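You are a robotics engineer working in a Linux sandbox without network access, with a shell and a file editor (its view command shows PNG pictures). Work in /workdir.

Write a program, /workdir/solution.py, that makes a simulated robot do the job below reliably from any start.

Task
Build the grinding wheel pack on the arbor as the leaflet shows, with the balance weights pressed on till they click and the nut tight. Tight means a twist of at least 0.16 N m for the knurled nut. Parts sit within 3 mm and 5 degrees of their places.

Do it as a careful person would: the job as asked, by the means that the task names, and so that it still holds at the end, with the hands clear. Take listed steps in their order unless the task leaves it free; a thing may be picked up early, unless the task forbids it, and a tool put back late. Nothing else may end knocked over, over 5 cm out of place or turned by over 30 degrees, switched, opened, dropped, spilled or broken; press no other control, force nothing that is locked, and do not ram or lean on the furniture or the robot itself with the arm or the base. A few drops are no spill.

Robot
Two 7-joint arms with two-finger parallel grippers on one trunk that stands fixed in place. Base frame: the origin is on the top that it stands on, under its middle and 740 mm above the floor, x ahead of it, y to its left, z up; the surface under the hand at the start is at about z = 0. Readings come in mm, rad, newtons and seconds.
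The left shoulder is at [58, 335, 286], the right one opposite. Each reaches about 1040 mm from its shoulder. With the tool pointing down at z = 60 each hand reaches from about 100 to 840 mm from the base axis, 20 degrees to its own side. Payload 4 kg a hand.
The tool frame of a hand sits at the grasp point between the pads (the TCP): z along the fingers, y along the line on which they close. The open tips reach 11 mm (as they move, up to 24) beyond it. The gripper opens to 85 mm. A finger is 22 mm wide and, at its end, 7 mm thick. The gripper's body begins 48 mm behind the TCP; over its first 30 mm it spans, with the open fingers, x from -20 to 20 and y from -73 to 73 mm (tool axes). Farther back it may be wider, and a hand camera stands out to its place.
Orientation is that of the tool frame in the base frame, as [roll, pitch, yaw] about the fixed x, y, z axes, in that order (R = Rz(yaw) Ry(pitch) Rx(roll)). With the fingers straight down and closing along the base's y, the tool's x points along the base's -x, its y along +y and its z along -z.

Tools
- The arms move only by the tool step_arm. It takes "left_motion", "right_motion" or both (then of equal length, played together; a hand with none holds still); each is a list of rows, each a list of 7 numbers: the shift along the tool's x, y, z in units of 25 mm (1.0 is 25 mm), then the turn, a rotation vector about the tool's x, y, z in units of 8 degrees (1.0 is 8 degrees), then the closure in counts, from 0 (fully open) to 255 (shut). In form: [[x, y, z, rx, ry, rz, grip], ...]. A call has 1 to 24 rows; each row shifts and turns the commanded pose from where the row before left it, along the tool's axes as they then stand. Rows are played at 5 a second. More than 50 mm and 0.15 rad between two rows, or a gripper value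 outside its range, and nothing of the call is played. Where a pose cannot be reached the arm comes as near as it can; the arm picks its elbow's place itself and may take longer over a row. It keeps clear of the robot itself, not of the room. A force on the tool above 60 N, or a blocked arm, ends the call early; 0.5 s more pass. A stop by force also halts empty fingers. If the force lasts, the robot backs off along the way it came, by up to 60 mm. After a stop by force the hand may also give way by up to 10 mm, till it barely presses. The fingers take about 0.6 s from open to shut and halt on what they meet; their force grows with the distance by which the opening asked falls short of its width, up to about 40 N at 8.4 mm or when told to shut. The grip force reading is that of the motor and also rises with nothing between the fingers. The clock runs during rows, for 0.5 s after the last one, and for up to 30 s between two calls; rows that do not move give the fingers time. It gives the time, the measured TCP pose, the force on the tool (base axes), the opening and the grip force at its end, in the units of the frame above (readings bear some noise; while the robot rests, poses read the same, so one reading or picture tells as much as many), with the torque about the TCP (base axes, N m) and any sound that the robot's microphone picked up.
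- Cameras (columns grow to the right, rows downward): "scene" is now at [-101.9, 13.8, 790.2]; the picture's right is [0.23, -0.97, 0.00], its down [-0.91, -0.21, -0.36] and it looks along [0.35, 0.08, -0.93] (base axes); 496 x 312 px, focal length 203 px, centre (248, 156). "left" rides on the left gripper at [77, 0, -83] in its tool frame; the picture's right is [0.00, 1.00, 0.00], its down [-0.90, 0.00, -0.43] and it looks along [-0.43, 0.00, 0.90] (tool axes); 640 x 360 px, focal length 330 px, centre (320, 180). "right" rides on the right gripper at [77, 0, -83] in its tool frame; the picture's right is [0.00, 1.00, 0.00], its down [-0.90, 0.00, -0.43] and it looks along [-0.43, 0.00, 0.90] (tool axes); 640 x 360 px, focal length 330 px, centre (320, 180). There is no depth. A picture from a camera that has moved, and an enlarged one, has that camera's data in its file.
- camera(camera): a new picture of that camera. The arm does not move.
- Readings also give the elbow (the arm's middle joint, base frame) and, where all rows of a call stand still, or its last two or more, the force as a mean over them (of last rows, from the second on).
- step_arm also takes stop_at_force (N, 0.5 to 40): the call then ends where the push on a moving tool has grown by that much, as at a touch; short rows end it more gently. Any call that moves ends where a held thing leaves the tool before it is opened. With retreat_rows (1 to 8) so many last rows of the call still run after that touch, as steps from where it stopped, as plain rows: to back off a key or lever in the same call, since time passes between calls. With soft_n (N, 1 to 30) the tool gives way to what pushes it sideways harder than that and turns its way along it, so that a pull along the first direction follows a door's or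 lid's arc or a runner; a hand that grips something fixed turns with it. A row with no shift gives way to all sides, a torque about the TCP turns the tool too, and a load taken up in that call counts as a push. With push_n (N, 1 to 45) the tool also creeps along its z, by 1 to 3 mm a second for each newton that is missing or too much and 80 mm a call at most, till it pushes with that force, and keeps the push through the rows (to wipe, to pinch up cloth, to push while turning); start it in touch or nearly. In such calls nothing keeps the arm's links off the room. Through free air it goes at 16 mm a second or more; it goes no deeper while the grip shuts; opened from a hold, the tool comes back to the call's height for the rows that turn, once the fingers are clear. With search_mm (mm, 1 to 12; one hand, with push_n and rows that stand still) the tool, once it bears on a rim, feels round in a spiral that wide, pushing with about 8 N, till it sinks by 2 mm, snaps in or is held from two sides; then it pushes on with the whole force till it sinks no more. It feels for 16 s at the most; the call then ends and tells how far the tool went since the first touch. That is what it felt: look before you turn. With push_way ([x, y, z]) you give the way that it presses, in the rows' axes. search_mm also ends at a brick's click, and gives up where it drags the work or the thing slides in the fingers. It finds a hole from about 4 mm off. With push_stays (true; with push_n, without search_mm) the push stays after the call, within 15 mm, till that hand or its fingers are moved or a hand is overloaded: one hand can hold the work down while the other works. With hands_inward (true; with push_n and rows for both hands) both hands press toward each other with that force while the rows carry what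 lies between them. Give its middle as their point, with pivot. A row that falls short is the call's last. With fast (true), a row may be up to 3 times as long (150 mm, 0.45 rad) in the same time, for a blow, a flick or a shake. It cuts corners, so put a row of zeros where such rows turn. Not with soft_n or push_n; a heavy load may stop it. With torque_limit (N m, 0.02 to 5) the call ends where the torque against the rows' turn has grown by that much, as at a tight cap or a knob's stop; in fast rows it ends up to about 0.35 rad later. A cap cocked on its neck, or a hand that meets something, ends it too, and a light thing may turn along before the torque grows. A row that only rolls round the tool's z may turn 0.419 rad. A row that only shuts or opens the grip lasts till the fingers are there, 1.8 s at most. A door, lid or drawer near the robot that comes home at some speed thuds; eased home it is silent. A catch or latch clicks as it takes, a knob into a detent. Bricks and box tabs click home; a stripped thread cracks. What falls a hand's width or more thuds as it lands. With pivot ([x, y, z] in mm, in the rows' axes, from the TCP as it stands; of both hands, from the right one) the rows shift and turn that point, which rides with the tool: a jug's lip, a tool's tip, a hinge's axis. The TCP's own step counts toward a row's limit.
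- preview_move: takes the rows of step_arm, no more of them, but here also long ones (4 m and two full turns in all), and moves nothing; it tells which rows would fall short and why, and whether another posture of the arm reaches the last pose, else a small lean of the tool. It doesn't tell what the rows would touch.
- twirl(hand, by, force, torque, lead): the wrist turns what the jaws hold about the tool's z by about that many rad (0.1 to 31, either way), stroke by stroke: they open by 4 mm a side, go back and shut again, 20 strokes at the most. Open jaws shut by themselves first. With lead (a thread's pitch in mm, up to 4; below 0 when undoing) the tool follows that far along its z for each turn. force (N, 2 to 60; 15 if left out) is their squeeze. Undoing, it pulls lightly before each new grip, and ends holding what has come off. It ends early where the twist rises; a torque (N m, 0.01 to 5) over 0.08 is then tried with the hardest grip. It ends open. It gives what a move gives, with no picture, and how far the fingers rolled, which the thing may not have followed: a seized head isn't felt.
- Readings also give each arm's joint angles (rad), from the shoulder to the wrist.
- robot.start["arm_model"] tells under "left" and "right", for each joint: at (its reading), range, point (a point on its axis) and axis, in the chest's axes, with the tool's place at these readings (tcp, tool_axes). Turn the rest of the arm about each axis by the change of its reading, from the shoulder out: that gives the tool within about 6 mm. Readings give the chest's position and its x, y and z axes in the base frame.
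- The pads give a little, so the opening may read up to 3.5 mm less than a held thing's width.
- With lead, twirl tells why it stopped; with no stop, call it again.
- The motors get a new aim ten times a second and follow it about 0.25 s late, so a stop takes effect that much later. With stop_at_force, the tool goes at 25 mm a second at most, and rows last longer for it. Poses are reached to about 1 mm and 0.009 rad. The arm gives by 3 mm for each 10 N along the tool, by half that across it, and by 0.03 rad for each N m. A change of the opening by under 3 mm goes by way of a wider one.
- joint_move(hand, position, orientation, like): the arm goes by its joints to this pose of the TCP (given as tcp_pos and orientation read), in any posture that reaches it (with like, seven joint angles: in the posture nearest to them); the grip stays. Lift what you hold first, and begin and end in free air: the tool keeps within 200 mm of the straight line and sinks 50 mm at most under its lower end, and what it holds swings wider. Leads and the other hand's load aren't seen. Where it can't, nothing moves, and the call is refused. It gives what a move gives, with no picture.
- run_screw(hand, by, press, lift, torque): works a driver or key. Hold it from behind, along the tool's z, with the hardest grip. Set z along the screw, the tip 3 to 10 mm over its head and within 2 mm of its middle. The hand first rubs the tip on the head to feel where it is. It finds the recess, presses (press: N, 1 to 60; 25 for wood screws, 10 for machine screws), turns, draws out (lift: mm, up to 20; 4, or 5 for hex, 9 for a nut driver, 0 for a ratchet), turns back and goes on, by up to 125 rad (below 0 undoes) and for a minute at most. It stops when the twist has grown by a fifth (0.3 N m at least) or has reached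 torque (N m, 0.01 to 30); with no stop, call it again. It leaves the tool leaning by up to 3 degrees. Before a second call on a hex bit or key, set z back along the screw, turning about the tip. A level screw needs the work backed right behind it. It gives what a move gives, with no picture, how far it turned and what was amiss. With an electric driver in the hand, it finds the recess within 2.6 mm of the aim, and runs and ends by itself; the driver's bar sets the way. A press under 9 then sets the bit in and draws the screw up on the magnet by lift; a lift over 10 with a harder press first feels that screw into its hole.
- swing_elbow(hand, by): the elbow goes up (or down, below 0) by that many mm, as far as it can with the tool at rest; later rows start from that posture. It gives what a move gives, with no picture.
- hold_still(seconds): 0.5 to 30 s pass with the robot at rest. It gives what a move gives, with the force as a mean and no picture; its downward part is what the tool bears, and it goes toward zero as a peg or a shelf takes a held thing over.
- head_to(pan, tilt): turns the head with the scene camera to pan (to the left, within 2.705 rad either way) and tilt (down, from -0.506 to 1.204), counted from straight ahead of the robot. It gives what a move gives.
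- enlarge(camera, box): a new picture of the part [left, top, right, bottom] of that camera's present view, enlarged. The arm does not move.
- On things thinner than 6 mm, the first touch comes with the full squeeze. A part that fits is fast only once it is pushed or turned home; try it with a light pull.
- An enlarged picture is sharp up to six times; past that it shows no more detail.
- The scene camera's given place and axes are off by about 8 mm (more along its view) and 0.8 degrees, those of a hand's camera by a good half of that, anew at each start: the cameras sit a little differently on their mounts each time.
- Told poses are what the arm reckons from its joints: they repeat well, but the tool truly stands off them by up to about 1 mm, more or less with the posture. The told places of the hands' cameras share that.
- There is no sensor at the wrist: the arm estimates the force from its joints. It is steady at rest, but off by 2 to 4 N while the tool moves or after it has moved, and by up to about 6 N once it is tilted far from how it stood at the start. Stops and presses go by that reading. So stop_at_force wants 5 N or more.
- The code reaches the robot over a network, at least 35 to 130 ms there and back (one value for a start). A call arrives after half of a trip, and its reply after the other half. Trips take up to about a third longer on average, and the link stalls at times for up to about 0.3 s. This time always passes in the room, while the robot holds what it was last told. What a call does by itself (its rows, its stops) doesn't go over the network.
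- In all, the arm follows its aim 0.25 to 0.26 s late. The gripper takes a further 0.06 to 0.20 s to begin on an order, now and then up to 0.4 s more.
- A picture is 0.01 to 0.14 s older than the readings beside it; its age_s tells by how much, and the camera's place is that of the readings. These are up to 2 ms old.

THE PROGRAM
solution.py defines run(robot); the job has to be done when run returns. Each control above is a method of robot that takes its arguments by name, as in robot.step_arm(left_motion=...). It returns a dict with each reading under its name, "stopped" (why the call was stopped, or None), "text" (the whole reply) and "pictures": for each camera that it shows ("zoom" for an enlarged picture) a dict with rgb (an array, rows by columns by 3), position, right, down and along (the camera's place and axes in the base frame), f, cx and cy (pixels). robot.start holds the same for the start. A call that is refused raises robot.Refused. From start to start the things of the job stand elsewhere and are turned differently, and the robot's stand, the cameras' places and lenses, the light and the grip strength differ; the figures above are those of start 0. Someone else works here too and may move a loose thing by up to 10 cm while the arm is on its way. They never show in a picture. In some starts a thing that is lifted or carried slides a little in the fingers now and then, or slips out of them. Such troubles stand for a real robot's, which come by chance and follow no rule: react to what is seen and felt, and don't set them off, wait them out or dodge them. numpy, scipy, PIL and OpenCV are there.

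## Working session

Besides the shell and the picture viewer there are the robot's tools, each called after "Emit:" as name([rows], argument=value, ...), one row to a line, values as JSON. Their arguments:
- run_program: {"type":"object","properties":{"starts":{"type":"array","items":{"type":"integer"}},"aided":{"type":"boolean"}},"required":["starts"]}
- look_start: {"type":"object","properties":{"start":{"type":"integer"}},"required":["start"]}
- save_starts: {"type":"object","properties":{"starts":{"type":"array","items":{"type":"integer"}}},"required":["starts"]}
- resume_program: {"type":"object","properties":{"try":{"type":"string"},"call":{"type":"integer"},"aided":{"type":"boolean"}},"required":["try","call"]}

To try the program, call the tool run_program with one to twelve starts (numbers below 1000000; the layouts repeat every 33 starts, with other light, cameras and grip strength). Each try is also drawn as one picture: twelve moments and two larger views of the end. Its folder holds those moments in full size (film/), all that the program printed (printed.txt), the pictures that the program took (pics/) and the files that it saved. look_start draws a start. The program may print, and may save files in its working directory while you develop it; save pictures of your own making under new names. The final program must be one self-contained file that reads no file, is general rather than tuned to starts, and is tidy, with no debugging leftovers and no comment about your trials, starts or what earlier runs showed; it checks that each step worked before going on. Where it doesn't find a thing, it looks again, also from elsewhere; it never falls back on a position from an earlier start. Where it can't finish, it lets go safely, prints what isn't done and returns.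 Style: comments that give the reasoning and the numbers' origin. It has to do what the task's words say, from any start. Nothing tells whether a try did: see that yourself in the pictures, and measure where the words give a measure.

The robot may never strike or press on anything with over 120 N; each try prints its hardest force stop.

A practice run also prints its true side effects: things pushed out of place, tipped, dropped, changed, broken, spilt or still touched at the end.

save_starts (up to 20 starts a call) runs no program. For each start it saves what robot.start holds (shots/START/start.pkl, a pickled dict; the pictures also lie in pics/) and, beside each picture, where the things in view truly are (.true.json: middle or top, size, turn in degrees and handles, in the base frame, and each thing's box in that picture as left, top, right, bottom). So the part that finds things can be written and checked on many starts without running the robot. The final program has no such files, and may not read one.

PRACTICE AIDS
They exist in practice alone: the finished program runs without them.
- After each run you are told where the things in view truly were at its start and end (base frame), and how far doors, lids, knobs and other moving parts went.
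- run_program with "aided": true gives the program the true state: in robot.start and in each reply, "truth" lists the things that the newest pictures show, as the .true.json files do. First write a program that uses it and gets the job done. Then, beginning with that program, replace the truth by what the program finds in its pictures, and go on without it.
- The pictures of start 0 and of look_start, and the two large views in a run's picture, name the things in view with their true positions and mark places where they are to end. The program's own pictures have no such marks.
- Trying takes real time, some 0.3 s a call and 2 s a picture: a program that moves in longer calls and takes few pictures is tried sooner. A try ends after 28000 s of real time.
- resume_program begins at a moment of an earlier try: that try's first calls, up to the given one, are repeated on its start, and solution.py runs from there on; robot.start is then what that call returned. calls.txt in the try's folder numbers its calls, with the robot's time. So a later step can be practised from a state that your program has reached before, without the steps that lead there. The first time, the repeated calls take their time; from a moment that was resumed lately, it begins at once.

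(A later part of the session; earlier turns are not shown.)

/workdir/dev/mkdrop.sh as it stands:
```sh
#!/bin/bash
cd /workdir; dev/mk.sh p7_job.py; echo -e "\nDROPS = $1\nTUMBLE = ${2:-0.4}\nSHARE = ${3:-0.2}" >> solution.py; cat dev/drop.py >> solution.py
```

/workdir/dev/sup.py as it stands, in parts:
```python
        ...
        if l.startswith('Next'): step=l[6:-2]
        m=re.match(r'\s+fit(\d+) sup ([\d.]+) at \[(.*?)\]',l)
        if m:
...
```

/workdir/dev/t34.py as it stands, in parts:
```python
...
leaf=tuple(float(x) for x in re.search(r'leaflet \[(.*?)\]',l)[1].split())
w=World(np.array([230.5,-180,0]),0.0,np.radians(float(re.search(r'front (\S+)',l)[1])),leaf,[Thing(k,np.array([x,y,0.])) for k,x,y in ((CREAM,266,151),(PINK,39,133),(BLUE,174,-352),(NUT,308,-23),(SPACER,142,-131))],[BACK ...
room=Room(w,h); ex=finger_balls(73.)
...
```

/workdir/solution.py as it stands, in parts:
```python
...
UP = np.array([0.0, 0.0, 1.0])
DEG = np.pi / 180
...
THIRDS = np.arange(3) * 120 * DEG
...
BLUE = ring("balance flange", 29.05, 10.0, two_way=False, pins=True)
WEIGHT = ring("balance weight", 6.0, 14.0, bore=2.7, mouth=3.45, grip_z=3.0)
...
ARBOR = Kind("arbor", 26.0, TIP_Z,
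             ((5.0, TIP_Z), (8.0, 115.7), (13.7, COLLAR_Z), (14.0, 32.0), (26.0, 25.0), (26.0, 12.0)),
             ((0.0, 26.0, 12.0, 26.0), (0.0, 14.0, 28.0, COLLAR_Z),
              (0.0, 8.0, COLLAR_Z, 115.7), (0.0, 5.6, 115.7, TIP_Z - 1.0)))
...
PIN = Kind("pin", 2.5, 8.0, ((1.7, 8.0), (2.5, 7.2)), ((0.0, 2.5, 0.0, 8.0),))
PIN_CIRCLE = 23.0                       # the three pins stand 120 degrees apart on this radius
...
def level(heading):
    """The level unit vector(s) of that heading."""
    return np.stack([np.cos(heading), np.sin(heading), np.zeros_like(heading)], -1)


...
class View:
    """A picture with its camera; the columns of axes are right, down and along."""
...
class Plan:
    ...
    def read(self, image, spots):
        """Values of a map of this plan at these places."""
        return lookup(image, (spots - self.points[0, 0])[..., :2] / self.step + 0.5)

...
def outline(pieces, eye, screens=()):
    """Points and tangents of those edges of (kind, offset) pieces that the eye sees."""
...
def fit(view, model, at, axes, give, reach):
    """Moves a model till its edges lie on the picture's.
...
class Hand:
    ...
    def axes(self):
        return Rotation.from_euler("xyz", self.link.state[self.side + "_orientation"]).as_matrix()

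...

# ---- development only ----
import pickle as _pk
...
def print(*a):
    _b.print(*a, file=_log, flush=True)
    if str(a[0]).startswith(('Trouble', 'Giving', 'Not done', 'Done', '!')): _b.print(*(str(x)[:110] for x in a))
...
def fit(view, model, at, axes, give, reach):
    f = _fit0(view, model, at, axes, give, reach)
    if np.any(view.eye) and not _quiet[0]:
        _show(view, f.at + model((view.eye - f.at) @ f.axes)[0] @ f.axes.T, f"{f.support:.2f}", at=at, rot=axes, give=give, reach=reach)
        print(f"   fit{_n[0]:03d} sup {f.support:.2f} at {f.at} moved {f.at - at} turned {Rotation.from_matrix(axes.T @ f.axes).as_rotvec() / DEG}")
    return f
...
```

```bash
cd /workdir && ls runs/034_start41 | head -30 && ls runs/034_start41 | wc -l && cat runs/034_start41/printed.txt | head -40; grep -n "world\|balance flange" runs/034_start41/log.txt | head -20
```

```text
calls.txt
col005.pkl
col006.pkl
col015.pkl
col016.pkl
col024.pkl
col025.pkl
col035.pkl
col036.pkl
col043.pkl
col044.pkl
col051.pkl
col052.pkl
col060.pkl
col061.pkl
col071.pkl
col072.pkl
col078.pkl
col079.pkl
col087.pkl
col088.pkl
col095.pkl
col096.pkl
film
film.png
fit001.jpg
fit001.pkl
fit002.jpg
fit002.pkl
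fit003.jpg
239
Done: the pack is built and its nut is tight.
13:   world [479.86 -18.29   0.  ] front 269.8 leaflet [527.03 256.88   1.51] mounts [np.float64(0.97), np.float64(0.96)]
163:Next: put on the balance flange.
164:   plan right balance flange mid [ 545.3  -185.33    5.  ] floor 0.0 lean 0 head 0 spin 0 tilt 35 cost 4.7 phi 30 rest None gap 58.1 14.0 
167:   pose059 sup 0.11 n 154 balance flange mid [ 549.03 -204.21   25.51] floor 0.0 lean 50 head -39 spin 49 from [ 545.3  -185.33    5.  ] reach 16
171:   plan right balance flange mid [ 548. -271.    5.] floor 0.0 lean 0 head 0 spin 0 tilt 35 cost 4.9 phi 90 rest None gap 58.1 14.0 
174:   pose060 sup 0.99 n 135 balance flange mid [ 547.59 -270.27    5.  ] floor 0.0 lean 0 head 0 spin 17 from [ 548. -271.    5.] reach 14
175:   pose061 sup 0.99 n 135 balance flange mid [ 547.64 -270.28    5.  ] floor 0.0 lean 0 head 0 spin 17 from [ 547.59 -270.27    5.  ] reach 4
176:   plan right balance flange mid [ 547.64 -270.28    5.  ] floor 0.0 lean 0 head 0 spin 17 tilt 35 cost -0.3 phi 90 rest None gap 58.1 14.0 ready
```

View /workdir/runs/034_start41/film.png

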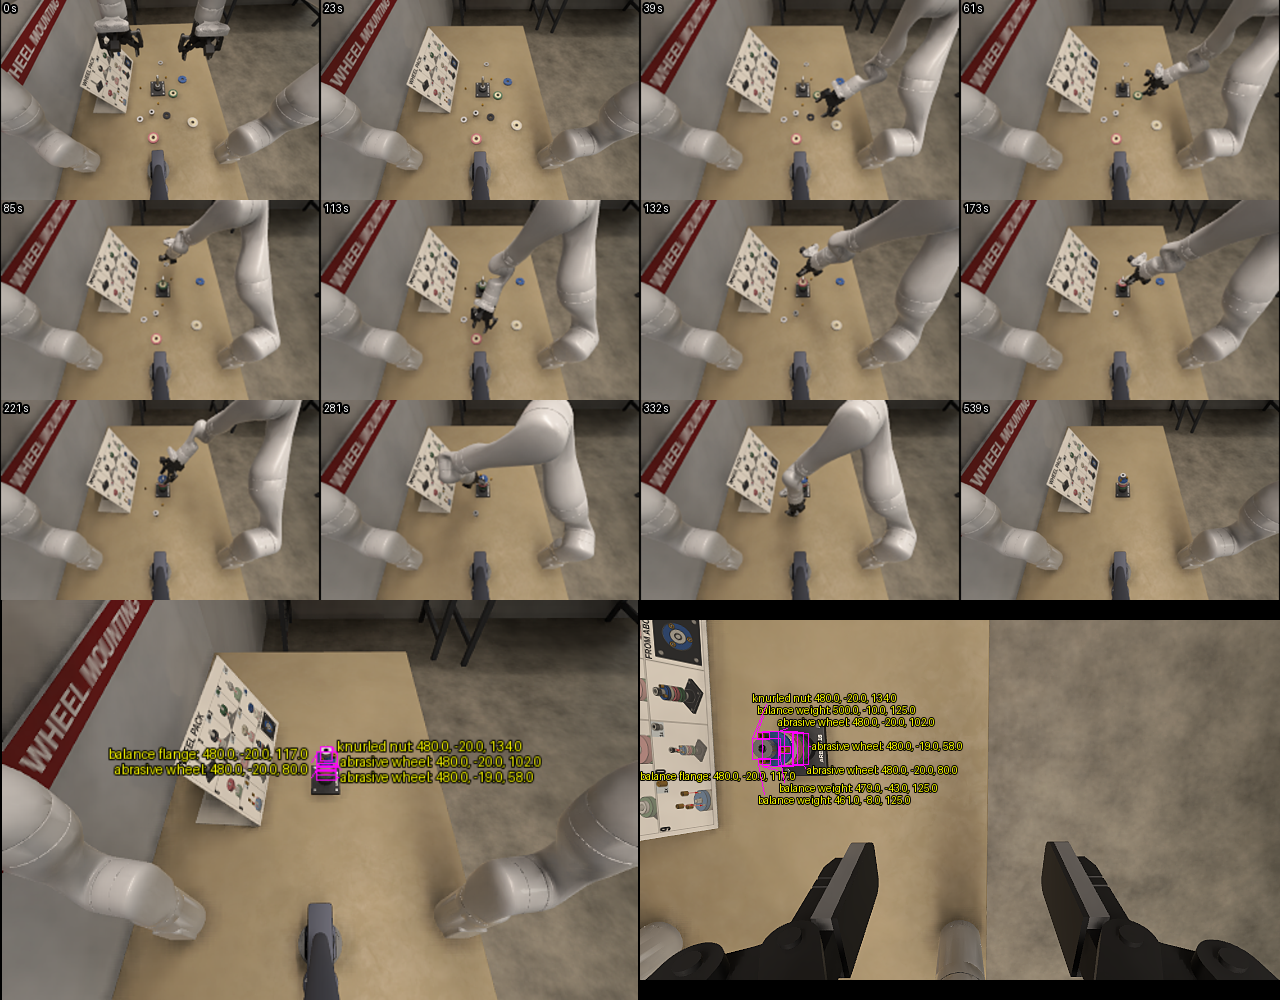

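```bash
cd /workdir && sed -n 176,215p runs/034_start41/log.txt | cut -c1-220; echo ...; tail -32 runs/034_start41/log.txt | cut -c1-260
```

```text
   plan right balance flange mid [ 547.64 -270.28    5.  ] floor 0.0 lean 0 head 0 spin 17 tilt 35 cost -0.3 phi 90 rest None gap 58.1 14.0 ready
  #189 205.9 step_arm r  [547.7, -272.9, 54.8] F[1.4, 1.9, 0.1] T0.45 gap 72.9/0.1  
  #190 207.8 step_arm r {'stop_at_force': 8} [548.1, -273.6, 23.3] F[2.0, 1.8, 0.5] T0.48 gap 72.9/0.1  
   fit062 sup 0.93 at [ 547.96 -270.22    5.25] moved [0.31 0.06 0.25] turned [-0.01 -0.01 -0.06]
  #192 209.4 step_arm r  [547.7, -274.2, 23.3] F[2.4, 1.9, 1.0] T0.5 gap 58.0/31.8  
  #193 210.8 step_arm r  [547.6, -273.3, 94.1] F[2.0, 1.5, -2.4] T0.3 gap 58.0/32.7  
   fit063 sup 0.94 at [ 547.5  -269.77   70.98] moved [-0.36 -0.45  0.17] turned [-0.35 -0.27  0.19]
  #195 212.8 joint_move r  [493.6, -77.3, 169.8] F[1.9, 2.2, -1.0] T0.33 gap 58.0/32.4  dq 0.04
   fit064 sup 0.88 at [492.8  -74.   146.76] moved [ 0.   -0.02  0.24] turned [0.01 0.17 0.02]
   fit065 sup 0.84 at [480.39 -19.95   0.41] moved [-0.03  0.34  0.41] turned [0.11 0.03 0.34]
  #198 214.4 step_arm r  [480.7, -23.2, 162.2] F[2.3, 1.8, -1.6] T0.48 gap 58.0/32.1  
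   fit066 sup 0.88 at [479.84 -19.77 139.09] moved [-0.02 -0.01  0.14] turned [ 0.05  0.07 -0.01]
  #200 215.3 step_arm r  [481.4, -24.6, 160.9] F[2.1, 1.5, -1.3] T0.54 gap 58.0/32.5  
   fit067 sup 0.87 at [480.57 -21.1  137.83] moved [0.02 0.03 0.17] turned [-0.08 -0.03  0.01]
  #202 216.2 step_arm r  [481.6, -22.7, 159.8] F[2.4, 2.0, -2.2] T0.5 gap 58.0/31.4  
   fit068 sup 0.88 at [480.79 -19.23 136.68] moved [ 0.02 -0.01  0.12] turned [-0.04  0.11 -0.01]
  #204 217.1 step_arm r  [481.8, -24.0, 161.3] F[2.1, 3.6, -1.2] T0.52 gap 58.0/32.1  
   fit069 sup 0.88 at [480.79 -20.55 138.21] moved [-0.01  0.01  0.14] turned [ 0.04 -0.03  0.  ]
  #206 219.6 step_arm r {'stop_at_force': 10} [481.2, -23.9, 131.2] F[2.1, 0.2, 0.1] T0.47 gap 58.0/31.9 {'stopped': 'row 2 (right hand): force'} 
  #207 220.5 step_arm r  [481.2, -23.9, 131.2] F[1.7, 0.5, -0.8] T0.46 gap 71.5/0.0  
  #208 221.7 step_arm r  [481.5, -24.3, 184.7] F[2.5, 2.2, 0.1] T0.22 gap 71.5/0.0  
   fit070 sup 0.92 at [480.41 -20.48 108.48] moved [-0.04 -0.29  0.48] turned [-0.08 -0.19  0.  ]
Next: press on a balance weight.
   plan right balance weight mid [487.39  92.2    7.  ] floor 0.0 lean 0 head 0 spin 0 tilt 25 cost 7.0 phi 345 rest None gap 12.0 14.0 
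  #210 226.3 joint_move r  [466.9, 2.7, 180.1] F[-0.5, 1.3, 0.7] T0.05 gap 71.5/0.0  dq 0.01
  #211 230.2 joint_move r  [484.7, 46.1, 210.4] F[-0.5, 1.3, 0.4] T-0.03 gap 71.5/0.0  dq 0.02
  #212 235.1 joint_move r  [460.3, 99.3, 108.0] F[1.1, 1.3, 0.9] T0.15 gap 71.5/0.1  dq 0.03
  #213 236.2 step_arm r  [460.2, 99.5, 108.5] F[0.0, 0.0, 0.5] T0.15 gap 25.5/0.1  
   pose071 sup 0.97 n 33 balance weight mid [490.07  89.88   7.  ] floor 0.0 lean 0 head 0 spin 0 from [487.39  92.2    7.  ] reach 18
   pose072 sup 0.97 n 33 balance weight mid [490.09  89.86   7.  ] floor 0.0 lean 0 head 0 spin 0 from [490.07  89.88   7.  ] reach 4
   plan right balance weight mid [490.09  89.86   7.  ] floor 0.0 lean 0 head 0 spin 0 tilt 25 cost 1.2 phi 345 rest None gap 12.0 14.0 ready
  #217 238.1 step_arm r  [487.4, 90.9, 56.7] F[0.9, 1.3, -0.4] T0.07 gap 25.5/0.0  
  #218 239.7 step_arm r {'stop_at_force': 8} [487.6, 90.2, 29.3] F[1.0, 0.3, 1.8] T0.21 gap 25.5/0.0  
   fit073 sup 0.99 at [489.57  90.07   7.05] moved [-0.52  0.21  0.05] turned [-0.   -0.06  0.  ]
  #220 241.0 step_arm r  [487.6, 90.3, 29.3] F[0.6, 0.5, 1.2] T0.18 gap 12.0/25.2  
  #221 242.4 step_arm r  [487.3, 89.0, 99.4] F[0.4, 0.9, 1.3] T-0.09 gap 12.0/24.8  
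   fit074 sup 0.96 at [489.15  88.39  70.35] moved [-0.1  -0.39  0.24] turned [ 0.01 -0.75  0.  ]
  #223 244.7 joint_move r  [458.9, 66.6, 158.8] F[-0.6, 0.1, -0.2] T-0.14 gap 12.0/25.1  dq 0.01
  #224 248.2 joint_move r  [470.9, -25.1, 175.9] F[0.1, 1.0, 1.2] T0.01 gap 12.0/25.6  dq 0.01
   fit075 sup 0.90 at [472.33 -24.15 146.71] moved [-0.02  0.02  0.11] turned [ 0.06  0.03 -0.  ]
...
  #283 325.0 joint_move r  [304.9, 21.8, 124.8] F[0.9, 1.0, -0.4] T0.06 gap 26.0/0.0  dq 0.02
  #284 326.1 step_arm r  [305.1, 21.8, 124.7] F[0.5, 1.2, 0.2] T0.13 gap 46.0/0.1  
   pose095 sup 0.88 n 120 knurled nut mid [304.26  21.95  15.  ] floor 0.0 lean 0 head 0 spin -0 from [304.99  21.9   15.  ] reach 34
   pose096 sup 0.79 n 119 knurled nut mid [304.25  21.89  15.  ] floor 0.0 lean 0 head 0 spin 0 from [304.26  21.95  15.  ] reach 4
   plan right knurled nut mid [304.25  21.89  15.  ] floor 0.0 lean 0 head 0 spin 0 tilt 0 cost 1.5 phi 45 rest None gap 32.0 14.0 ready
  #288 327.9 step_arm r  [304.0, 22.6, 83.4] F[0.7, 0.3, -0.3] T0.34 gap 46.0/0.0  
  #289 330.3 step_arm r {'stop_at_force': 8} [304.4, 21.7, 39.9] F[1.6, -0.3, 0.2] T0.3 gap 46.0/0.1  
   fit097 sup 0.77 at [304.01  21.52  15.1 ] moved [-0.24 -0.37  0.1 ] turned [ 0.09 -0.07  0.  ]
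  #291 331.5 step_arm r  [304.5, 21.6, 39.9] F[1.0, -0.2, 0.3] T0.19 gap 31.5/26.6  
  #292 332.9 step_arm r  [303.7, 21.2, 110.3] F[-1.0, 0.7, -1.9] T-0.08 gap 31.5/26.9  
   fit098 sup 0.85 at [303.81  21.13  70.72] moved [0.44 0.23 0.3 ] turned [-0.27 -0.9  -0.  ]
  #294 334.9 joint_move r  [444.7, -40.7, 186.1] F[0.9, 0.7, -1.2] T0.07 gap 31.5/27.1  dq 0.01
   fit099 sup 0.85 at [444.25 -40.82 146.53] moved [0.22 0.14 0.43] turned [-0.05  0.04  0.  ]
   fit100 sup 0.72 at [480.   -20.01   0.66] moved [-0.02  0.09  0.66] turned [ 0.11  0.11 -0.46]
  #297 336.5 step_arm r  [480.9, -20.6, 179.5] F[0.2, 0.6, 0.2] T0.15 gap 31.5/26.9  
   fit101 sup 0.87 at [480.46 -20.72 140.05] moved [0.32 0.18 0.55] turned [ 0.01 -0.01 -0.  ]
  #299 339.6 step_arm r {'stop_at_force': 6} [480.0, -20.3, 169.2] F[0.5, 0.9, 0.9] T0.13 gap 31.5/27.5 {'stopped': 'row 12 (right hand): force'} 
Next: tighten the knurled nut.
   fit102 sup 0.88 at [479.86 -20.26 129.63] moved [-0.14 -0.25  0.43] turned [ 0.48 -0.79  0.  ]
  #301 403.2 twirl r {'by': 31.0, 'torque': 0.12, 'lead': 1.75} [480.6, -20.1, 166.4] F[0.7, 1.3, 0.2] T0.23 gap 48.1/0.0 {'fingers rolled': '15.882', 'strokes': '6'} 
   fit103 sup 0.83 at [480.21 -19.94 125.59] moved [ 0.22  0.07 -4.04] turned [-0.37  0.81 -0.  ]
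  #303 462.8 twirl r {'by': 31.0, 'torque': 0.12, 'lead': 1.75} [481.0, -20.3, 164.4] F[1.4, 2.0, 0.7] T0.2 gap 48.1/0.0 {'fingers rolled': '12.566', 'strokes': '5'} 
   fit104 sup 0.90 at [480.69 -20.03 121.95] moved [ 0.7  -0.03 -3.64] turned [-0.3   0.83  0.  ]
  #305 463.7 step_arm r {'stop_at_force': 8} [480.8, -21.4, 161.0] F[-0.4, 1.4, 0.2] T0.25 gap 48.1/0.0  
  #306 517.0 twirl r {'by': 20.46448145110509, 'torque': 0.12, 'lead': 1.75} [480.5, -19.9, 160.3] F[0.1, 0.7, -0.4] T0.09 gap 48.1/0.1 {'stopped': 'the twist at the wrist rose to the torque asked for', 'fingers rolled': '8.762', 'strokes': '5'} 
   fit105 sup 0.77 at [480.23 -19.85 119.72] moved [ 0.23  0.16 -2.23] turned [-0.88 -0.15  0.  ]
  #308 529.1 twirl r {'by': 0.6, 'torque': 0.24} [480.3, -19.9, 160.3] F[-0.3, -0.1, 0.7] T0.19 gap 48.1/0.0 {'stopped': 'the twist at the wrist rose to the torque asked for', 'fingers rolled': '0.035', 'strokes': '2'} 
  #309 530.4 step_arm r  [480.3, -19.9, 160.3] F[-0.4, 0.0, 0.7] T0.17 gap 46.5/0.0  
  #310 531.7 step_arm r  [480.1, -19.7, 220.9] F[0.3, 0.5, -1.5] T0.01 gap 46.5/0.0  
  #311 532.9 step_arm r  [480.1, -19.6, 220.6] F[0.5, 0.0, -1.7] T0.07 gap 60.5/0.1  
  #312 539.0 joint_move r  [434.6, -330.1, 579.9] F[1.2, 0.1, -0.5] T0.06 gap 60.5/0.1  dq 0.13
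Done: the pack is built and its nut is tight.
```

```bash
cd /workdir && cat > dev/t40.py <<'E'
import sys, re, pickle, glob, os
import numpy as np
src = open('solution.py').read().split('# ---- development only')[0]
exec(src)
np.set_printoptions(precision=1, suppress=True)
truth = {54:-61,47:31,33:-88,34:58,35:-119,36:120,37:29,38:-90,39:121,41:-3,42:149,43:121}
def load(d, n):
    p = pickle.load(open(f'{d}/fit{n:03d}.pkl','rb'))
    return View(p['rgb'].astype(np.float32), p['eye'], p['axes'], p['f'], p['centre']), p
for s, tr in truth.items():
    d = f'runs/034_start{s}'
    lines = open(d+'/log.txt').read().split('\n')
    front = float(re.search(r'front (\S+)', [l for l in lines if l.startswith('   world')][0]).group(1))
    true_front = round(front/90)*90
    # the fit after release, and the pack fits later
    i0 = next(i for i,l in enumerate(lines) if l.startswith('Next: press on'))
    n0 = int(re.search(r'fit(\d+)', lines[i0-1]).group(1))
    out = []
    v, p = load(d, n0)
    at = np.array(eval(re.sub(r'\s+', ',', re.search(r'at \[\s*(.*?)\s*\]', lines[i0-1]).group(1))))
    def ang(v, at, nw):
        pieces = [(BLUE, np.zeros(3))] + [(WEIGHT if 0 else PIN, PIN_CIRCLE*level(true_front*DEG+t)+10*UP) for t in THIRDS]
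        if nw == 3: pieces = [pieces[0]] + [(WEIGHT, o) for _, o in pieces[1:]]
        f = fit(v, lambda eye: outline(pieces, eye, [(ARBOR, -108*UP)]), at, np.eye(3), [1,1,1,.01,.01,.2], 2)
        return np.degrees(np.arctan2(f.axes[1,0], f.axes[0,0])), f.support
    out.append(ang(v, at, 0))
    i1 = next(i for i,l in enumerate(lines) if l.startswith('Next: put on the knurled'))
    for l in lines[i1:]:
        m = re.match(r'   fit(\d+) sup \S+ at \[\s*(.*?)\s*\]', l)
        if m:
            at = np.array([float(x) for x in m.group(2).split()])
            v, p = load(d, int(m.group(1)))
            if abs(at[2]) < 3 and p['give'][5] == 0.03:
                out.append(ang(v, at+108*UP, 3))
    print(s, 'front err %.1f' % (front-true_front), ' '.join('%.1f(%.2f)' % o for o in out), 'end', (tr+15)%30-15)
E
python3 dev/t40.py
```

```text
54 front err -0.3 -0.5(0.90) -0.7(0.85) end -1
47 front err -0.1 -0.2(0.86) 1.0(0.88) end 1
33 front err 0.0 -0.1(0.88) 1.8(0.84) end 2
34 front err 0.0 -0.1(0.98) -1.8(0.80) end -2
35 front err 0.1 0.2(0.87) 0.9(0.85) end 1
36 front err 0.2 0.1(0.98) 0.4(0.90) end 0
37 front err 0.0 -0.1(0.95) -0.9(0.91) end -1
38 front err -0.1 -0.6(0.96) 0.4(0.84) end 0
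39 front err -0.1 -0.2(0.85) 1.2(0.82) end 1
41 front err -0.2 -0.0(0.90) -2.3(0.85) end -3
42 front err -0.1 -0.1(0.94) -0.9(0.92) end -1
43 front err 0.0 -1.1(0.85) 1.3(0.82) end 1
```

```bash
cd /workdir && cat > dev/t41.py <<'E'
import sys, re, pickle, glob, os
import numpy as np
src = open('solution.py').read().split('# ---- development only')[0]
exec(src)
np.set_printoptions(precision=1, suppress=True)
def load(d, n):
    p = pickle.load(open(f'{d}/fit{n:03d}.pkl','rb'))
    return View(p['rgb'].astype(np.float32), p['eye'], p['axes'], p['f'], p['centre']), p
ends=[]
for d in sorted(sum((glob.glob(a) for a in sys.argv[1:]), [])):
  try:
    lines = open(d+'/log.txt').read().split('\n')
    front = float(re.search(r'front (\S+)', [l for l in lines if l.startswith('   world')][0]).group(1))
    true_front = round(front/90)*90
    i0 = next(i for i,l in enumerate(lines) if l.startswith('Next: press on'))
    out = []
    def ang(v, at, nw):
        best = None
        for k in range(3):
          for a0 in (0,):
            pieces = [(BLUE, np.zeros(3))] + [(WEIGHT if (j-k)%3 < nw else PIN, PIN_CIRCLE*level((true_front+a0)*DEG+t)+10*UP) for j,t in enumerate(THIRDS)]
            f = fit(v, lambda eye: outline(pieces, eye, [(ARBOR, -108*UP)]), at, np.eye(3), [1,1,1,.01,.01,.2], 2)
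            if best is None or f.support > best.support: best = f
        return np.degrees(np.arctan2(best.axes[1,0], best.axes[0,0])), best.support
    nw = -1
    for l in lines[i0:]:
        if l.startswith(('Next: press', 'Next: put on the knurled')): nw += 1
        m = re.match(r'   fit(\d+) sup \S+ at \[\s*(.*?)\s*\]', l)
        if m:
            at = np.array([float(x) for x in m.group(2).split()])
            v, p = load(d, int(m.group(1)))
            if abs(at[2]) < 3 and p['give'][5] == 0.03:
                out.append((nw, *ang(v, at+108*UP, min(nw,3))))
    print(d, 'front err %.1f' % (front-true_front), ' '.join('%d: %.1f(%.2f)' % o for o in out))
    if out[-1][0]==3: ends.append(out[-1][1])
  except Exception as e: print(d, 'x', repr(e)[:50])
print(np.sort(ends), np.std(ends))
E
python3 dev/t41.py 'runs/025*' 'runs/030*' 'runs/031*' 'runs/034*'
```

```text
runs/025_start10 x IndexError('list index out of range')
runs/025_start11 x IndexError('list index out of range')
runs/025_start12 x IndexError('list index out of range')
runs/025_start13 x IndexError('list index out of range')
runs/025_start14 x IndexError('list index out of range')
runs/025_start15 x IndexError('list index out of range')
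runs/025_start16 x IndexError('list index out of range')
runs/025_start17 x IndexError('list index out of range')
runs/025_start18 x IndexError('list index out of range')
runs/025_start7 x IndexError('list index out of range')
runs/025_start8 x IndexError('list index out of range')
runs/025_start9 x IndexError('list index out of range')
runs/030_start0 front err -0.1 0: -0.3(0.93) 1: -0.8(0.59) 2: -0.4(0.64) 3: -0.8(0.91)
runs/030_start1 front err 0.0 0: -0.0(0.92) 1: -0.6(0.39) 2: 0.7(0.54) 3: 0.2(0.74)
runs/030_start2 front err 0.1 0: -0.0(0.63) 1: 0.4(0.83) 2: -0.4(0.79) 3: -1.6(0.79)
runs/030_start28 front err 0.0 0: -0.6(0.65) 1: 0.2(0.81) 2: 0.1(0.79) 3: 1.7(0.80)
runs/030_start29 front err 0.0 0: 0.1(0.65) 1: 1.5(0.78) 2: 0.5(0.59) 3: 0.4(0.81)
runs/030_start3 front err -0.2 0: 0.2(0.64) 1: 0.4(0.75) 2: 0.8(0.62) 3: 0.8(0.80)
runs/030_start30 front err -0.2 0: -0.4(0.89) 1: -0.9(0.88) 2: -0.8(0.43) 3: -0.1(0.85)
runs/030_start31 front err 0.0 0: 0.1(0.77) 1: -0.2(0.92) 2: -0.3(0.93) 3: -0.3(0.93)
runs/030_start32 front err 0.0 0: 0.2(0.98) 1: -1.5(0.54) 2: -0.7(0.56) 2: -2.4(0.90) 3: -0.3(0.89)
runs/030_start4 front err -0.1 0: 0.2(0.88) 1: 0.4(0.58) 2: 0.7(0.65) 3: 1.1(0.90)
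runs/030_start5 front err 0.0 0: 0.2(0.62) 1: 0.5(0.89) 2: -0.5(0.60) 3: 0.1(0.88)
runs/030_start6 front err 0.2 0: 0.4(0.75) 1: 0.8(0.92) 2: 0.8(0.62) 3: 0.6(0.93)
runs/031_start21 front err -0.1 0: 0.2(0.59) 1: -0.4(0.78) 2: 1.4(0.49) 3: 0.5(0.88)
runs/031_start22 front err 0.0 0: 0.0(0.85) 1: -0.3(0.62) 1: 1.2(0.57) 2: -0.4(0.68) 3: -0.3(0.85)
runs/031_start26 front err 0.2 0: 0.1(0.69) 1: 0.2(0.88) 2: 0.8(0.89) 3: 0.9(0.89)
runs/031_start9 front err -0.1 0: -0.2(0.63) 1: -0.0(0.56) 2: 0.3(0.87) 3: 0.4(0.84)
runs/034_start33 front err 0.0 0: 0.0(0.65) 1: 1.3(0.84) 2: 0.6(0.61) 3: 1.8(0.84)
runs/034_start34 front err 0.0 0: -0.1(0.94) 1: 0.2(0.53) 2: -0.1(0.86) 3: -1.8(0.80)
runs/034_start35 front err 0.1 0: 0.5(0.81) 1: 0.8(0.94) 2: 0.5(0.60) 3: 0.9(0.85)
runs/034_start36 front err 0.2 0: 0.2(0.69) 1: 0.3(0.91) 2: -0.2(0.72) 3: 0.4(0.90)
runs/034_start37 front err 0.0 0: 0.0(0.91) 1: -1.1(0.60) 2: -0.9(0.70) 3: -0.9(0.91)
runs/034_start38 front err -0.1 0: -0.5(0.58) 1: 2.0(0.86) 2: 1.5(0.49) 3: 0.4(0.84)
runs/034_start39 front err -0.1 0: -0.2(0.63) 1: -0.2(0.88) 2: 0.7(0.61) 3: 1.2(0.82)
runs/034_start41 front err -0.2 0: -0.3(0.77) 1: 0.2(0.93) 2: -1.8(0.77) 3: -2.3(0.85)
runs/034_start42 front err -0.1 0: -0.1(0.92) 1: -0.4(0.62) 2: -1.2(0.59) 3: -0.9(0.92)
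runs/034_start43 front err 0.0 0: -0.0(0.57) 1: 1.3(0.86) 2: 1.5(0.86) 3: 1.3(0.82)
runs/034_start47 front err -0.1 0: -0.1(0.68) 1: 0.7(0.68) 2: 0.3(0.92) 3: 1.0(0.88)
runs/034_start54 front err -0.3 0: -0.4(0.61) 1: 0.8(0.84) 2: -0.7(0.91) 3: -0.7(0.85)
[-2.3 -1.8 -1.6 -0.9 -0.9 -0.8 -0.7 -0.3 -0.3 -0.3 -0.1  0.1  0.2  0.4
  0.4  0.4  0.4  0.5  0.6  0.8  0.9  0.9  1.   1.1  1.2  1.3  1.7  1.8] 1.0119351276037967
```

```bash
cd /workdir && grep -n "Trouble" runs/034_start42/log.txt; awk '/Next: put on the cream/,/Next: press on/' runs/034_start42/log.txt | cut -c1-200 | head -120
```

```text
52:Trouble: the green wheel is not between the fingers.
168:Trouble: the cream wheel slipped out of the fingers.
214:Trouble: the balance flange does not sit in the fingers as it should.
216:Trouble: the balance flange slipped out of the fingers.
Next: put on the cream wheel.
   plan left cream wheel mid [ 91.28 -61.05   6.5 ] floor 0.0 lean 0 head 0 spin 0 tilt 45 cost 8.3 phi 150 rest None gap 58.3 14.0 
  #161 177.0 joint_move l  [132.4, -85.1, 90.2] F[1.8, -1.3, -0.3] T-0.14 gap 49.8/0.0  dq 0.02
  #162 178.1 step_arm l  [132.5, -85.0, 90.1] F[0.7, -0.4, -0.3] T-0.09 gap 73.0/0.1  
   pose054 sup 0.89 n 225 cream wheel mid [ 91.   -62.17   6.5 ] floor 0.0 lean 0 head 0 spin 0 from [ 91.28 -61.05   6.5 ] reach 17
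   pose055 sup 0.82 n 227 cream wheel mid [ 90.97 -62.11   6.5 ] floor 0.0 lean 0 head 0 spin 0 from [ 91.   -62.17   6.5 ] reach 4
   plan left cream wheel mid [ 90.97 -62.11   6.5 ] floor 0.0 lean 0 head 0 spin 0 tilt 45 cost 3.0 phi 150 rest None gap 58.3 14.0 ready
  #166 179.9 step_arm l  [95.9, -64.4, 48.2] F[3.5, -1.0, 0.7] T-0.27 gap 73.0/0.0  
  #167 181.5 step_arm l {'stop_at_force': 8} [96.1, -65.1, 23.4] F[0.3, -0.8, 1.0] T-0.36 gap 73.0/0.1  
   fit056 sup 0.82 at [ 91.09 -62.05   6.15] moved [ 0.12  0.05 -0.35] turned [-0.   -0.01  0.  ]
  #169 182.7 step_arm l  [96.1, -65.2, 23.7] F[2.0, 2.0, 0.0] T-0.07 gap 57.8/17.4  
  #170 184.0 step_arm l  [95.7, -65.3, 93.7] F[0.3, -0.4, -1.7] T-0.34 gap 48.6/0.1  
Trouble: the cream wheel slipped out of the fingers.
  #171 185.2 step_arm l  [95.7, -65.4, 93.5] F[0.6, -0.4, -0.1] T-0.43 gap 63.1/0.1  
  #172 186.0 step_arm l  [95.6, -65.1, 99.5] F[-0.5, 0.5, -1.5] T-0.22 gap 62.7/0.0  
  #173 188.7 joint_move l  [182.2, -167.8, 94.2] F[-0.3, 2.1, -2.5] T0.05 gap 62.7/0.0  dq 0.04
  #174 191.7 joint_move l  [288.3, -345.2, 220.8] F[1.5, -0.8, -0.8] T-0.02 gap 62.7/0.1  dq 0.02
  #175 194.6 joint_move l  [438.4, -280.0, 280.8] F[1.2, -1.3, 1.5] T0.29 gap 62.7/0.1  dq 0.02
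  #176 197.6 joint_move l  [378.3, -126.5, 227.3] F[0.4, -1.0, 0.6] T0.2 gap 62.7/0.0  dq 0.01
  #177 200.5 joint_move l  [127.5, -65.0, 271.5] F[2.1, -0.7, -1.9] T-0.14 gap 62.7/0.1  dq 0.05
   scan left [ 280.15 -129.5     0.  ] [('balance f', 410, -200, 12), ('knurled n', 265, 114, 12), ('balance w', 208, -434, 12), ('balance w', 210, -259, 12), ('balance w', 295, -328, 12), ('cream whe
   plan left cream wheel mid [ 92.98 -63.08   6.5 ] floor 0.0 lean 0 head 0 spin 0 tilt 45 cost 7.9 phi 135 rest None gap 58.3 14.0 
  #188 206.2 joint_move l  [126.6, -96.7, 89.8] F[0.8, 0.5, 0.9] T-0.02 gap 62.7/0.0  dq 0.01
  #189 207.2 step_arm l  [126.6, -96.7, 89.9] F[0.7, -0.1, 1.1] T-0.12 gap 73.0/0.1  
   pose057 sup 0.90 n 227 cream wheel mid [ 91.76 -63.02   6.5 ] floor 0.0 lean 0 head 0 spin 0 from [ 92.98 -63.08   6.5 ] reach 17
   pose058 sup 0.84 n 227 cream wheel mid [ 91.75 -62.97   6.5 ] floor 0.0 lean 0 head 0 spin 0 from [ 91.76 -63.02   6.5 ] reach 4
   plan left cream wheel mid [ 91.75 -62.97   6.5 ] floor 0.0 lean 0 head 0 spin 0 tilt 45 cost 2.9 phi 135 rest None gap 58.3 14.0 ready
  #193 208.9 step_arm l  [95.5, -66.7, 49.9] F[-0.1, -0.1, 0.7] T-0.15 gap 73.0/0.1  
  #194 210.6 step_arm l {'stop_at_force': 8} [96.1, -67.2, 22.4] F[0.9, 1.8, 1.6] T0.06 gap 73.0/0.1  
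   fit059 sup 0.81 at [ 91.97 -62.63   5.88] moved [ 0.22  0.34 -0.62] turned [0.   0.01 0.  ]
  #196 211.9 step_arm l  [96.2, -67.2, 22.6] F[-0.1, 0.7, 1.8] T-0.12 gap 57.8/17.6  
  #197 213.2 step_arm l  [95.8, -67.0, 92.2] F[0.3, 1.3, -1.3] T-0.13 gap 57.8/17.5  
   fit060 sup 0.89 at [ 91.27 -62.6   69.13] moved [-0.35 -0.09 -0.44] turned [ 0.05 -0.77  0.  ]
  #199 216.4 joint_move l  [323.4, -86.5, 168.4] F[-0.2, 0.0, -1.8] T-0.08 gap 57.8/17.0  dq 0.02
   fit061 sup 0.92 at [319.03 -90.81 145.18] moved [-0.16 -0.08 -0.5 ] turned [-0.05 -0.73 -0.  ]
   fit062 sup 0.90 at [ 280.89 -129.24   -0.12] moved [ 0.74  0.26 -0.12] turned [ 0.09 -0.03  0.16]
  #202 217.9 step_arm l  [285.2, -125.2, 162.6] F[2.1, -1.1, -2.0] T-0.18 gap 57.8/17.4  
   fit063 sup 0.89 at [ 281.05 -129.21  139.39] moved [ 0.06  0.12 -0.44] turned [-0.11  0.85  0.  ]
  #204 221.1 step_arm l {'stop_at_force': 10} [285.1, -125.0, 117.7] F[1.2, -1.3, 1.2] T-0.18 gap 57.8/17.3 {'stopped': 'row 3 (left hand): force'} 
  #205 222.1 step_arm l  [285.0, -125.1, 117.7] F[1.4, -1.6, -0.2] T-0.19 gap 73.3/0.1  
  #206 223.4 step_arm l  [285.2, -124.6, 184.8] F[0.3, -0.9, -0.7] T-0.15 gap 73.3/0.1  
   fit064 sup 0.88 at [ 280.82 -128.86   94.94] moved [-0.01  0.56 -0.06] turned [ 0.91 -0.55  0.  ]
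Next: put on the balance flange.
   plan left balance flange mid [ 409.83 -199.9     5.  ] floor 0.0 lean 0 head 0 spin 0 tilt 25 cost 5.3 phi 300 rest None gap 58.1 14.0 
  #208 227.9 joint_move l  [383.3, -109.1, 122.6] F[0.2, 0.5, 0.0] T-0.09 gap 73.3/0.0  dq 0.04
  #209 231.3 joint_move l  [396.8, -177.6, 102.7] F[1.1, 1.4, -0.8] T-0.1 gap 73.3/0.0  dq 0.01
  #210 232.1 step_arm l  [396.8, -177.6, 102.5] F[1.2, 0.3, 0.6] T-0.07 gap 73.3/0.1  
   pose065 sup 0.92 n 129 balance flange mid [ 408.43 -198.32    5.  ] floor -0.0 lean 0 head 0 spin 87 from [ 409.83 -199.9     5.  ] reach 16
   pose066 sup 0.94 n 129 balance flange mid [ 408.46 -198.37    5.  ] floor -0.0 lean 0 head 0 spin 87 from [ 408.43 -198.32    5.  ] reach 4
   plan left balance flange mid [ 408.46 -198.37    5.  ] floor -0.0 lean 0 head 0 spin 87 tilt 25 cost 0.0 phi 300 rest None gap 58.1 14.0 ready
  #214 234.2 step_arm l  [408.5, -198.3, 55.8] F[-2.2, -0.9, 0.0] T-0.01 gap 73.3/0.1  
  #215 236.0 step_arm l {'stop_at_force': 8} [408.2, -197.2, 22.6] F[-0.3, -1.9, 0.8] T0.16 gap 73.3/0.2  
   fit067 sup 0.94 at [ 408.31 -198.      5.37] moved [-0.15  0.36  0.37] turned [ 0.03  0.01 -0.04]
  #217 237.1 step_arm l  [408.2, -197.0, 23.0] F[1.4, -0.9, 2.2] T0.12 gap 58.1/17.2  
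  #218 238.5 step_arm l  [408.2, -197.5, 92.3] F[1.5, -0.8, -0.3] T0.02 gap 57.4/0.0  
   fit068 sup 0.13 at [ 410.41 -199.92   69.  ] moved [ 2.14 -1.4  -0.32] turned [ 0.04  1.48 -0.06]
   fit069 sup 0.14 at [ 410.19 -200.47   69.22] moved [-0.21 -0.55  0.22] turned [0.03 0.23 0.37]
   fit070 sup 0.13 at [ 407.86 -206.07   68.85] moved [-2.33 -5.6  -0.37] turned [0.09 0.15 0.54]
Trouble: the balance flange does not sit in the fingers as it should.
  #222 239.7 step_arm l  [408.5, -197.3, 91.7] F[2.0, -0.5, 2.0] T0.01 gap 48.6/0.0 {'stopped': 'row 1 (left hand): the held thing left the tool'} 
Trouble: the balance flange slipped out of the fingers.
  #223 240.7 step_arm l  [408.5, -197.3, 91.8] F[2.1, 0.0, 2.5] T-0.07 gap 63.1/0.1  
  #224 241.5 step_arm l  [408.0, -197.1, 99.8] F[0.2, 0.3, -0.8] T0.12 gap 63.1/0.1  
  #225 246.6 joint_move l  [430.4, -174.7, 271.4] F[1.4, -0.2, -2.3] T-0.14 gap 62.7/0.0  dq 0.01
   scan left [ 280.89 -129.24   -0.  ] [('knurled n', 265, 114, 12), ('balance w', 208, -434, 12), ('balance w', 210, -259, 12), ('balance w', 295, -328, 12), ('balance f', 410, -200, 6)]
   plan left balance flange mid [ 410. -200.    5.] floor 0.0 lean 0 head 0 spin 0 tilt 25 cost 5.3 phi 300 rest None gap 58.1 14.0 
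  #236 254.8 joint_move l  [397.5, -177.5, 102.7] F[1.3, -2.2, 2.5] T0.01 gap 62.7/0.0  dq 0.01
  #237 255.7 step_arm l  [397.5, -177.4, 102.7] F[2.1, -0.4, 3.1] T-0.19 gap 71.8/0.0  
   pose071 sup 0.92 n 130 balance flange mid [ 409.33 -199.13    5.  ] floor 0.0 lean 0 head 0 spin 81 from [ 410. -200.    5.] reach 14
   pose072 sup 0.95 n 130 balance flange mid [ 409.36 -199.17    5.  ] floor 0.0 lean 0 head 0 spin 81 from [ 409.33 -199.13    5.  ] reach 4
   plan left balance flange mid [ 409.36 -199.17    5.  ] floor 0.0 lean 0 head 0 spin 81 tilt 25 cost -0.2 phi 300 rest None gap 58.1 14.0 ready
  #241 257.7 step_arm l  [408.9, -199.0, 55.1] F[0.6, -0.5, 0.4] T-0.06 gap 71.8/0.0  
  #242 259.6 step_arm l {'stop_at_force': 8} [408.7, -198.5, 22.9] F[0.4, -0.5, 1.4] T0.1 gap 71.8/0.1  
   fit073 sup 0.93 at [ 409.04 -199.67    5.31] moved [-0.32 -0.5   0.31] turned [ 0.03 -0.02 -0.04]
  #244 260.7 step_arm l  [408.9, -198.3, 23.2] F[-0.4, -0.2, 1.9] T0.15 gap 57.8/19.6  
  #245 262.0 step_arm l  [408.6, -198.6, 93.5] F[2.3, -0.7, -1.4] T-0.09 gap 57.8/19.7  
   fit074 sup 0.93 at [ 409.22 -199.5    70.69] moved [0.44 0.44 0.37] turned [-0.25  0.3   0.22]
  #247 265.5 joint_move l  [295.0, -79.6, 198.7] F[3.4, -1.0, -1.4] T-0.16 gap 57.8/19.8  dq 0.02
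  #248 266.9 joint_move l  [272.6, -73.7, 168.9] F[1.6, -1.6, -0.1] T0.05 gap 57.8/19.5  dq 0.03
   fit075 sup 0.97 at [272.72 -74.94 146.2 ] moved [ 0.06 -0.13  0.44] turned [ 0.02 -0.15 -0.  ]
   fit076 sup 0.77 at [ 280.5  -129.27    0.24] moved [-0.39 -0.03  0.24] turned [-0.05 -0.06  0.23]
  #251 268.4 step_arm l  [279.8, -128.1, 162.7] F[-0.3, 0.7, -1.6] T0.1 gap 57.8/19.5  
   fit077 sup 0.95 at [ 280.09 -129.39  140.07] moved [ 0.05 -0.17  0.51] turned [ 0.   -0.11  0.  ]
  #253 270.9 step_arm l {'stop_at_force': 10} [280.3, -128.4, 131.0] F[1.0, 1.5, 2.0] T0.0 gap 57.8/20.0 {'stopped': 'row 2 (left hand): force'} 
  #254 272.1 step_arm l  [280.2, -128.4, 130.9] F[1.8, 0.8, 1.0] T-0.07 gap 71.8/0.0  
  #255 273.3 step_arm l  [280.2, -127.9, 184.9] F[0.3, -1.8, -0.3] T0.09 gap 71.8/0.1  
   fit078 sup 0.94 at [ 280.65 -129.32  108.4 ] moved [ 0.28 -0.15  0.4 ] turned [ 0.08 -0.16 -0.  ]
Next: press on a balance weight.
```

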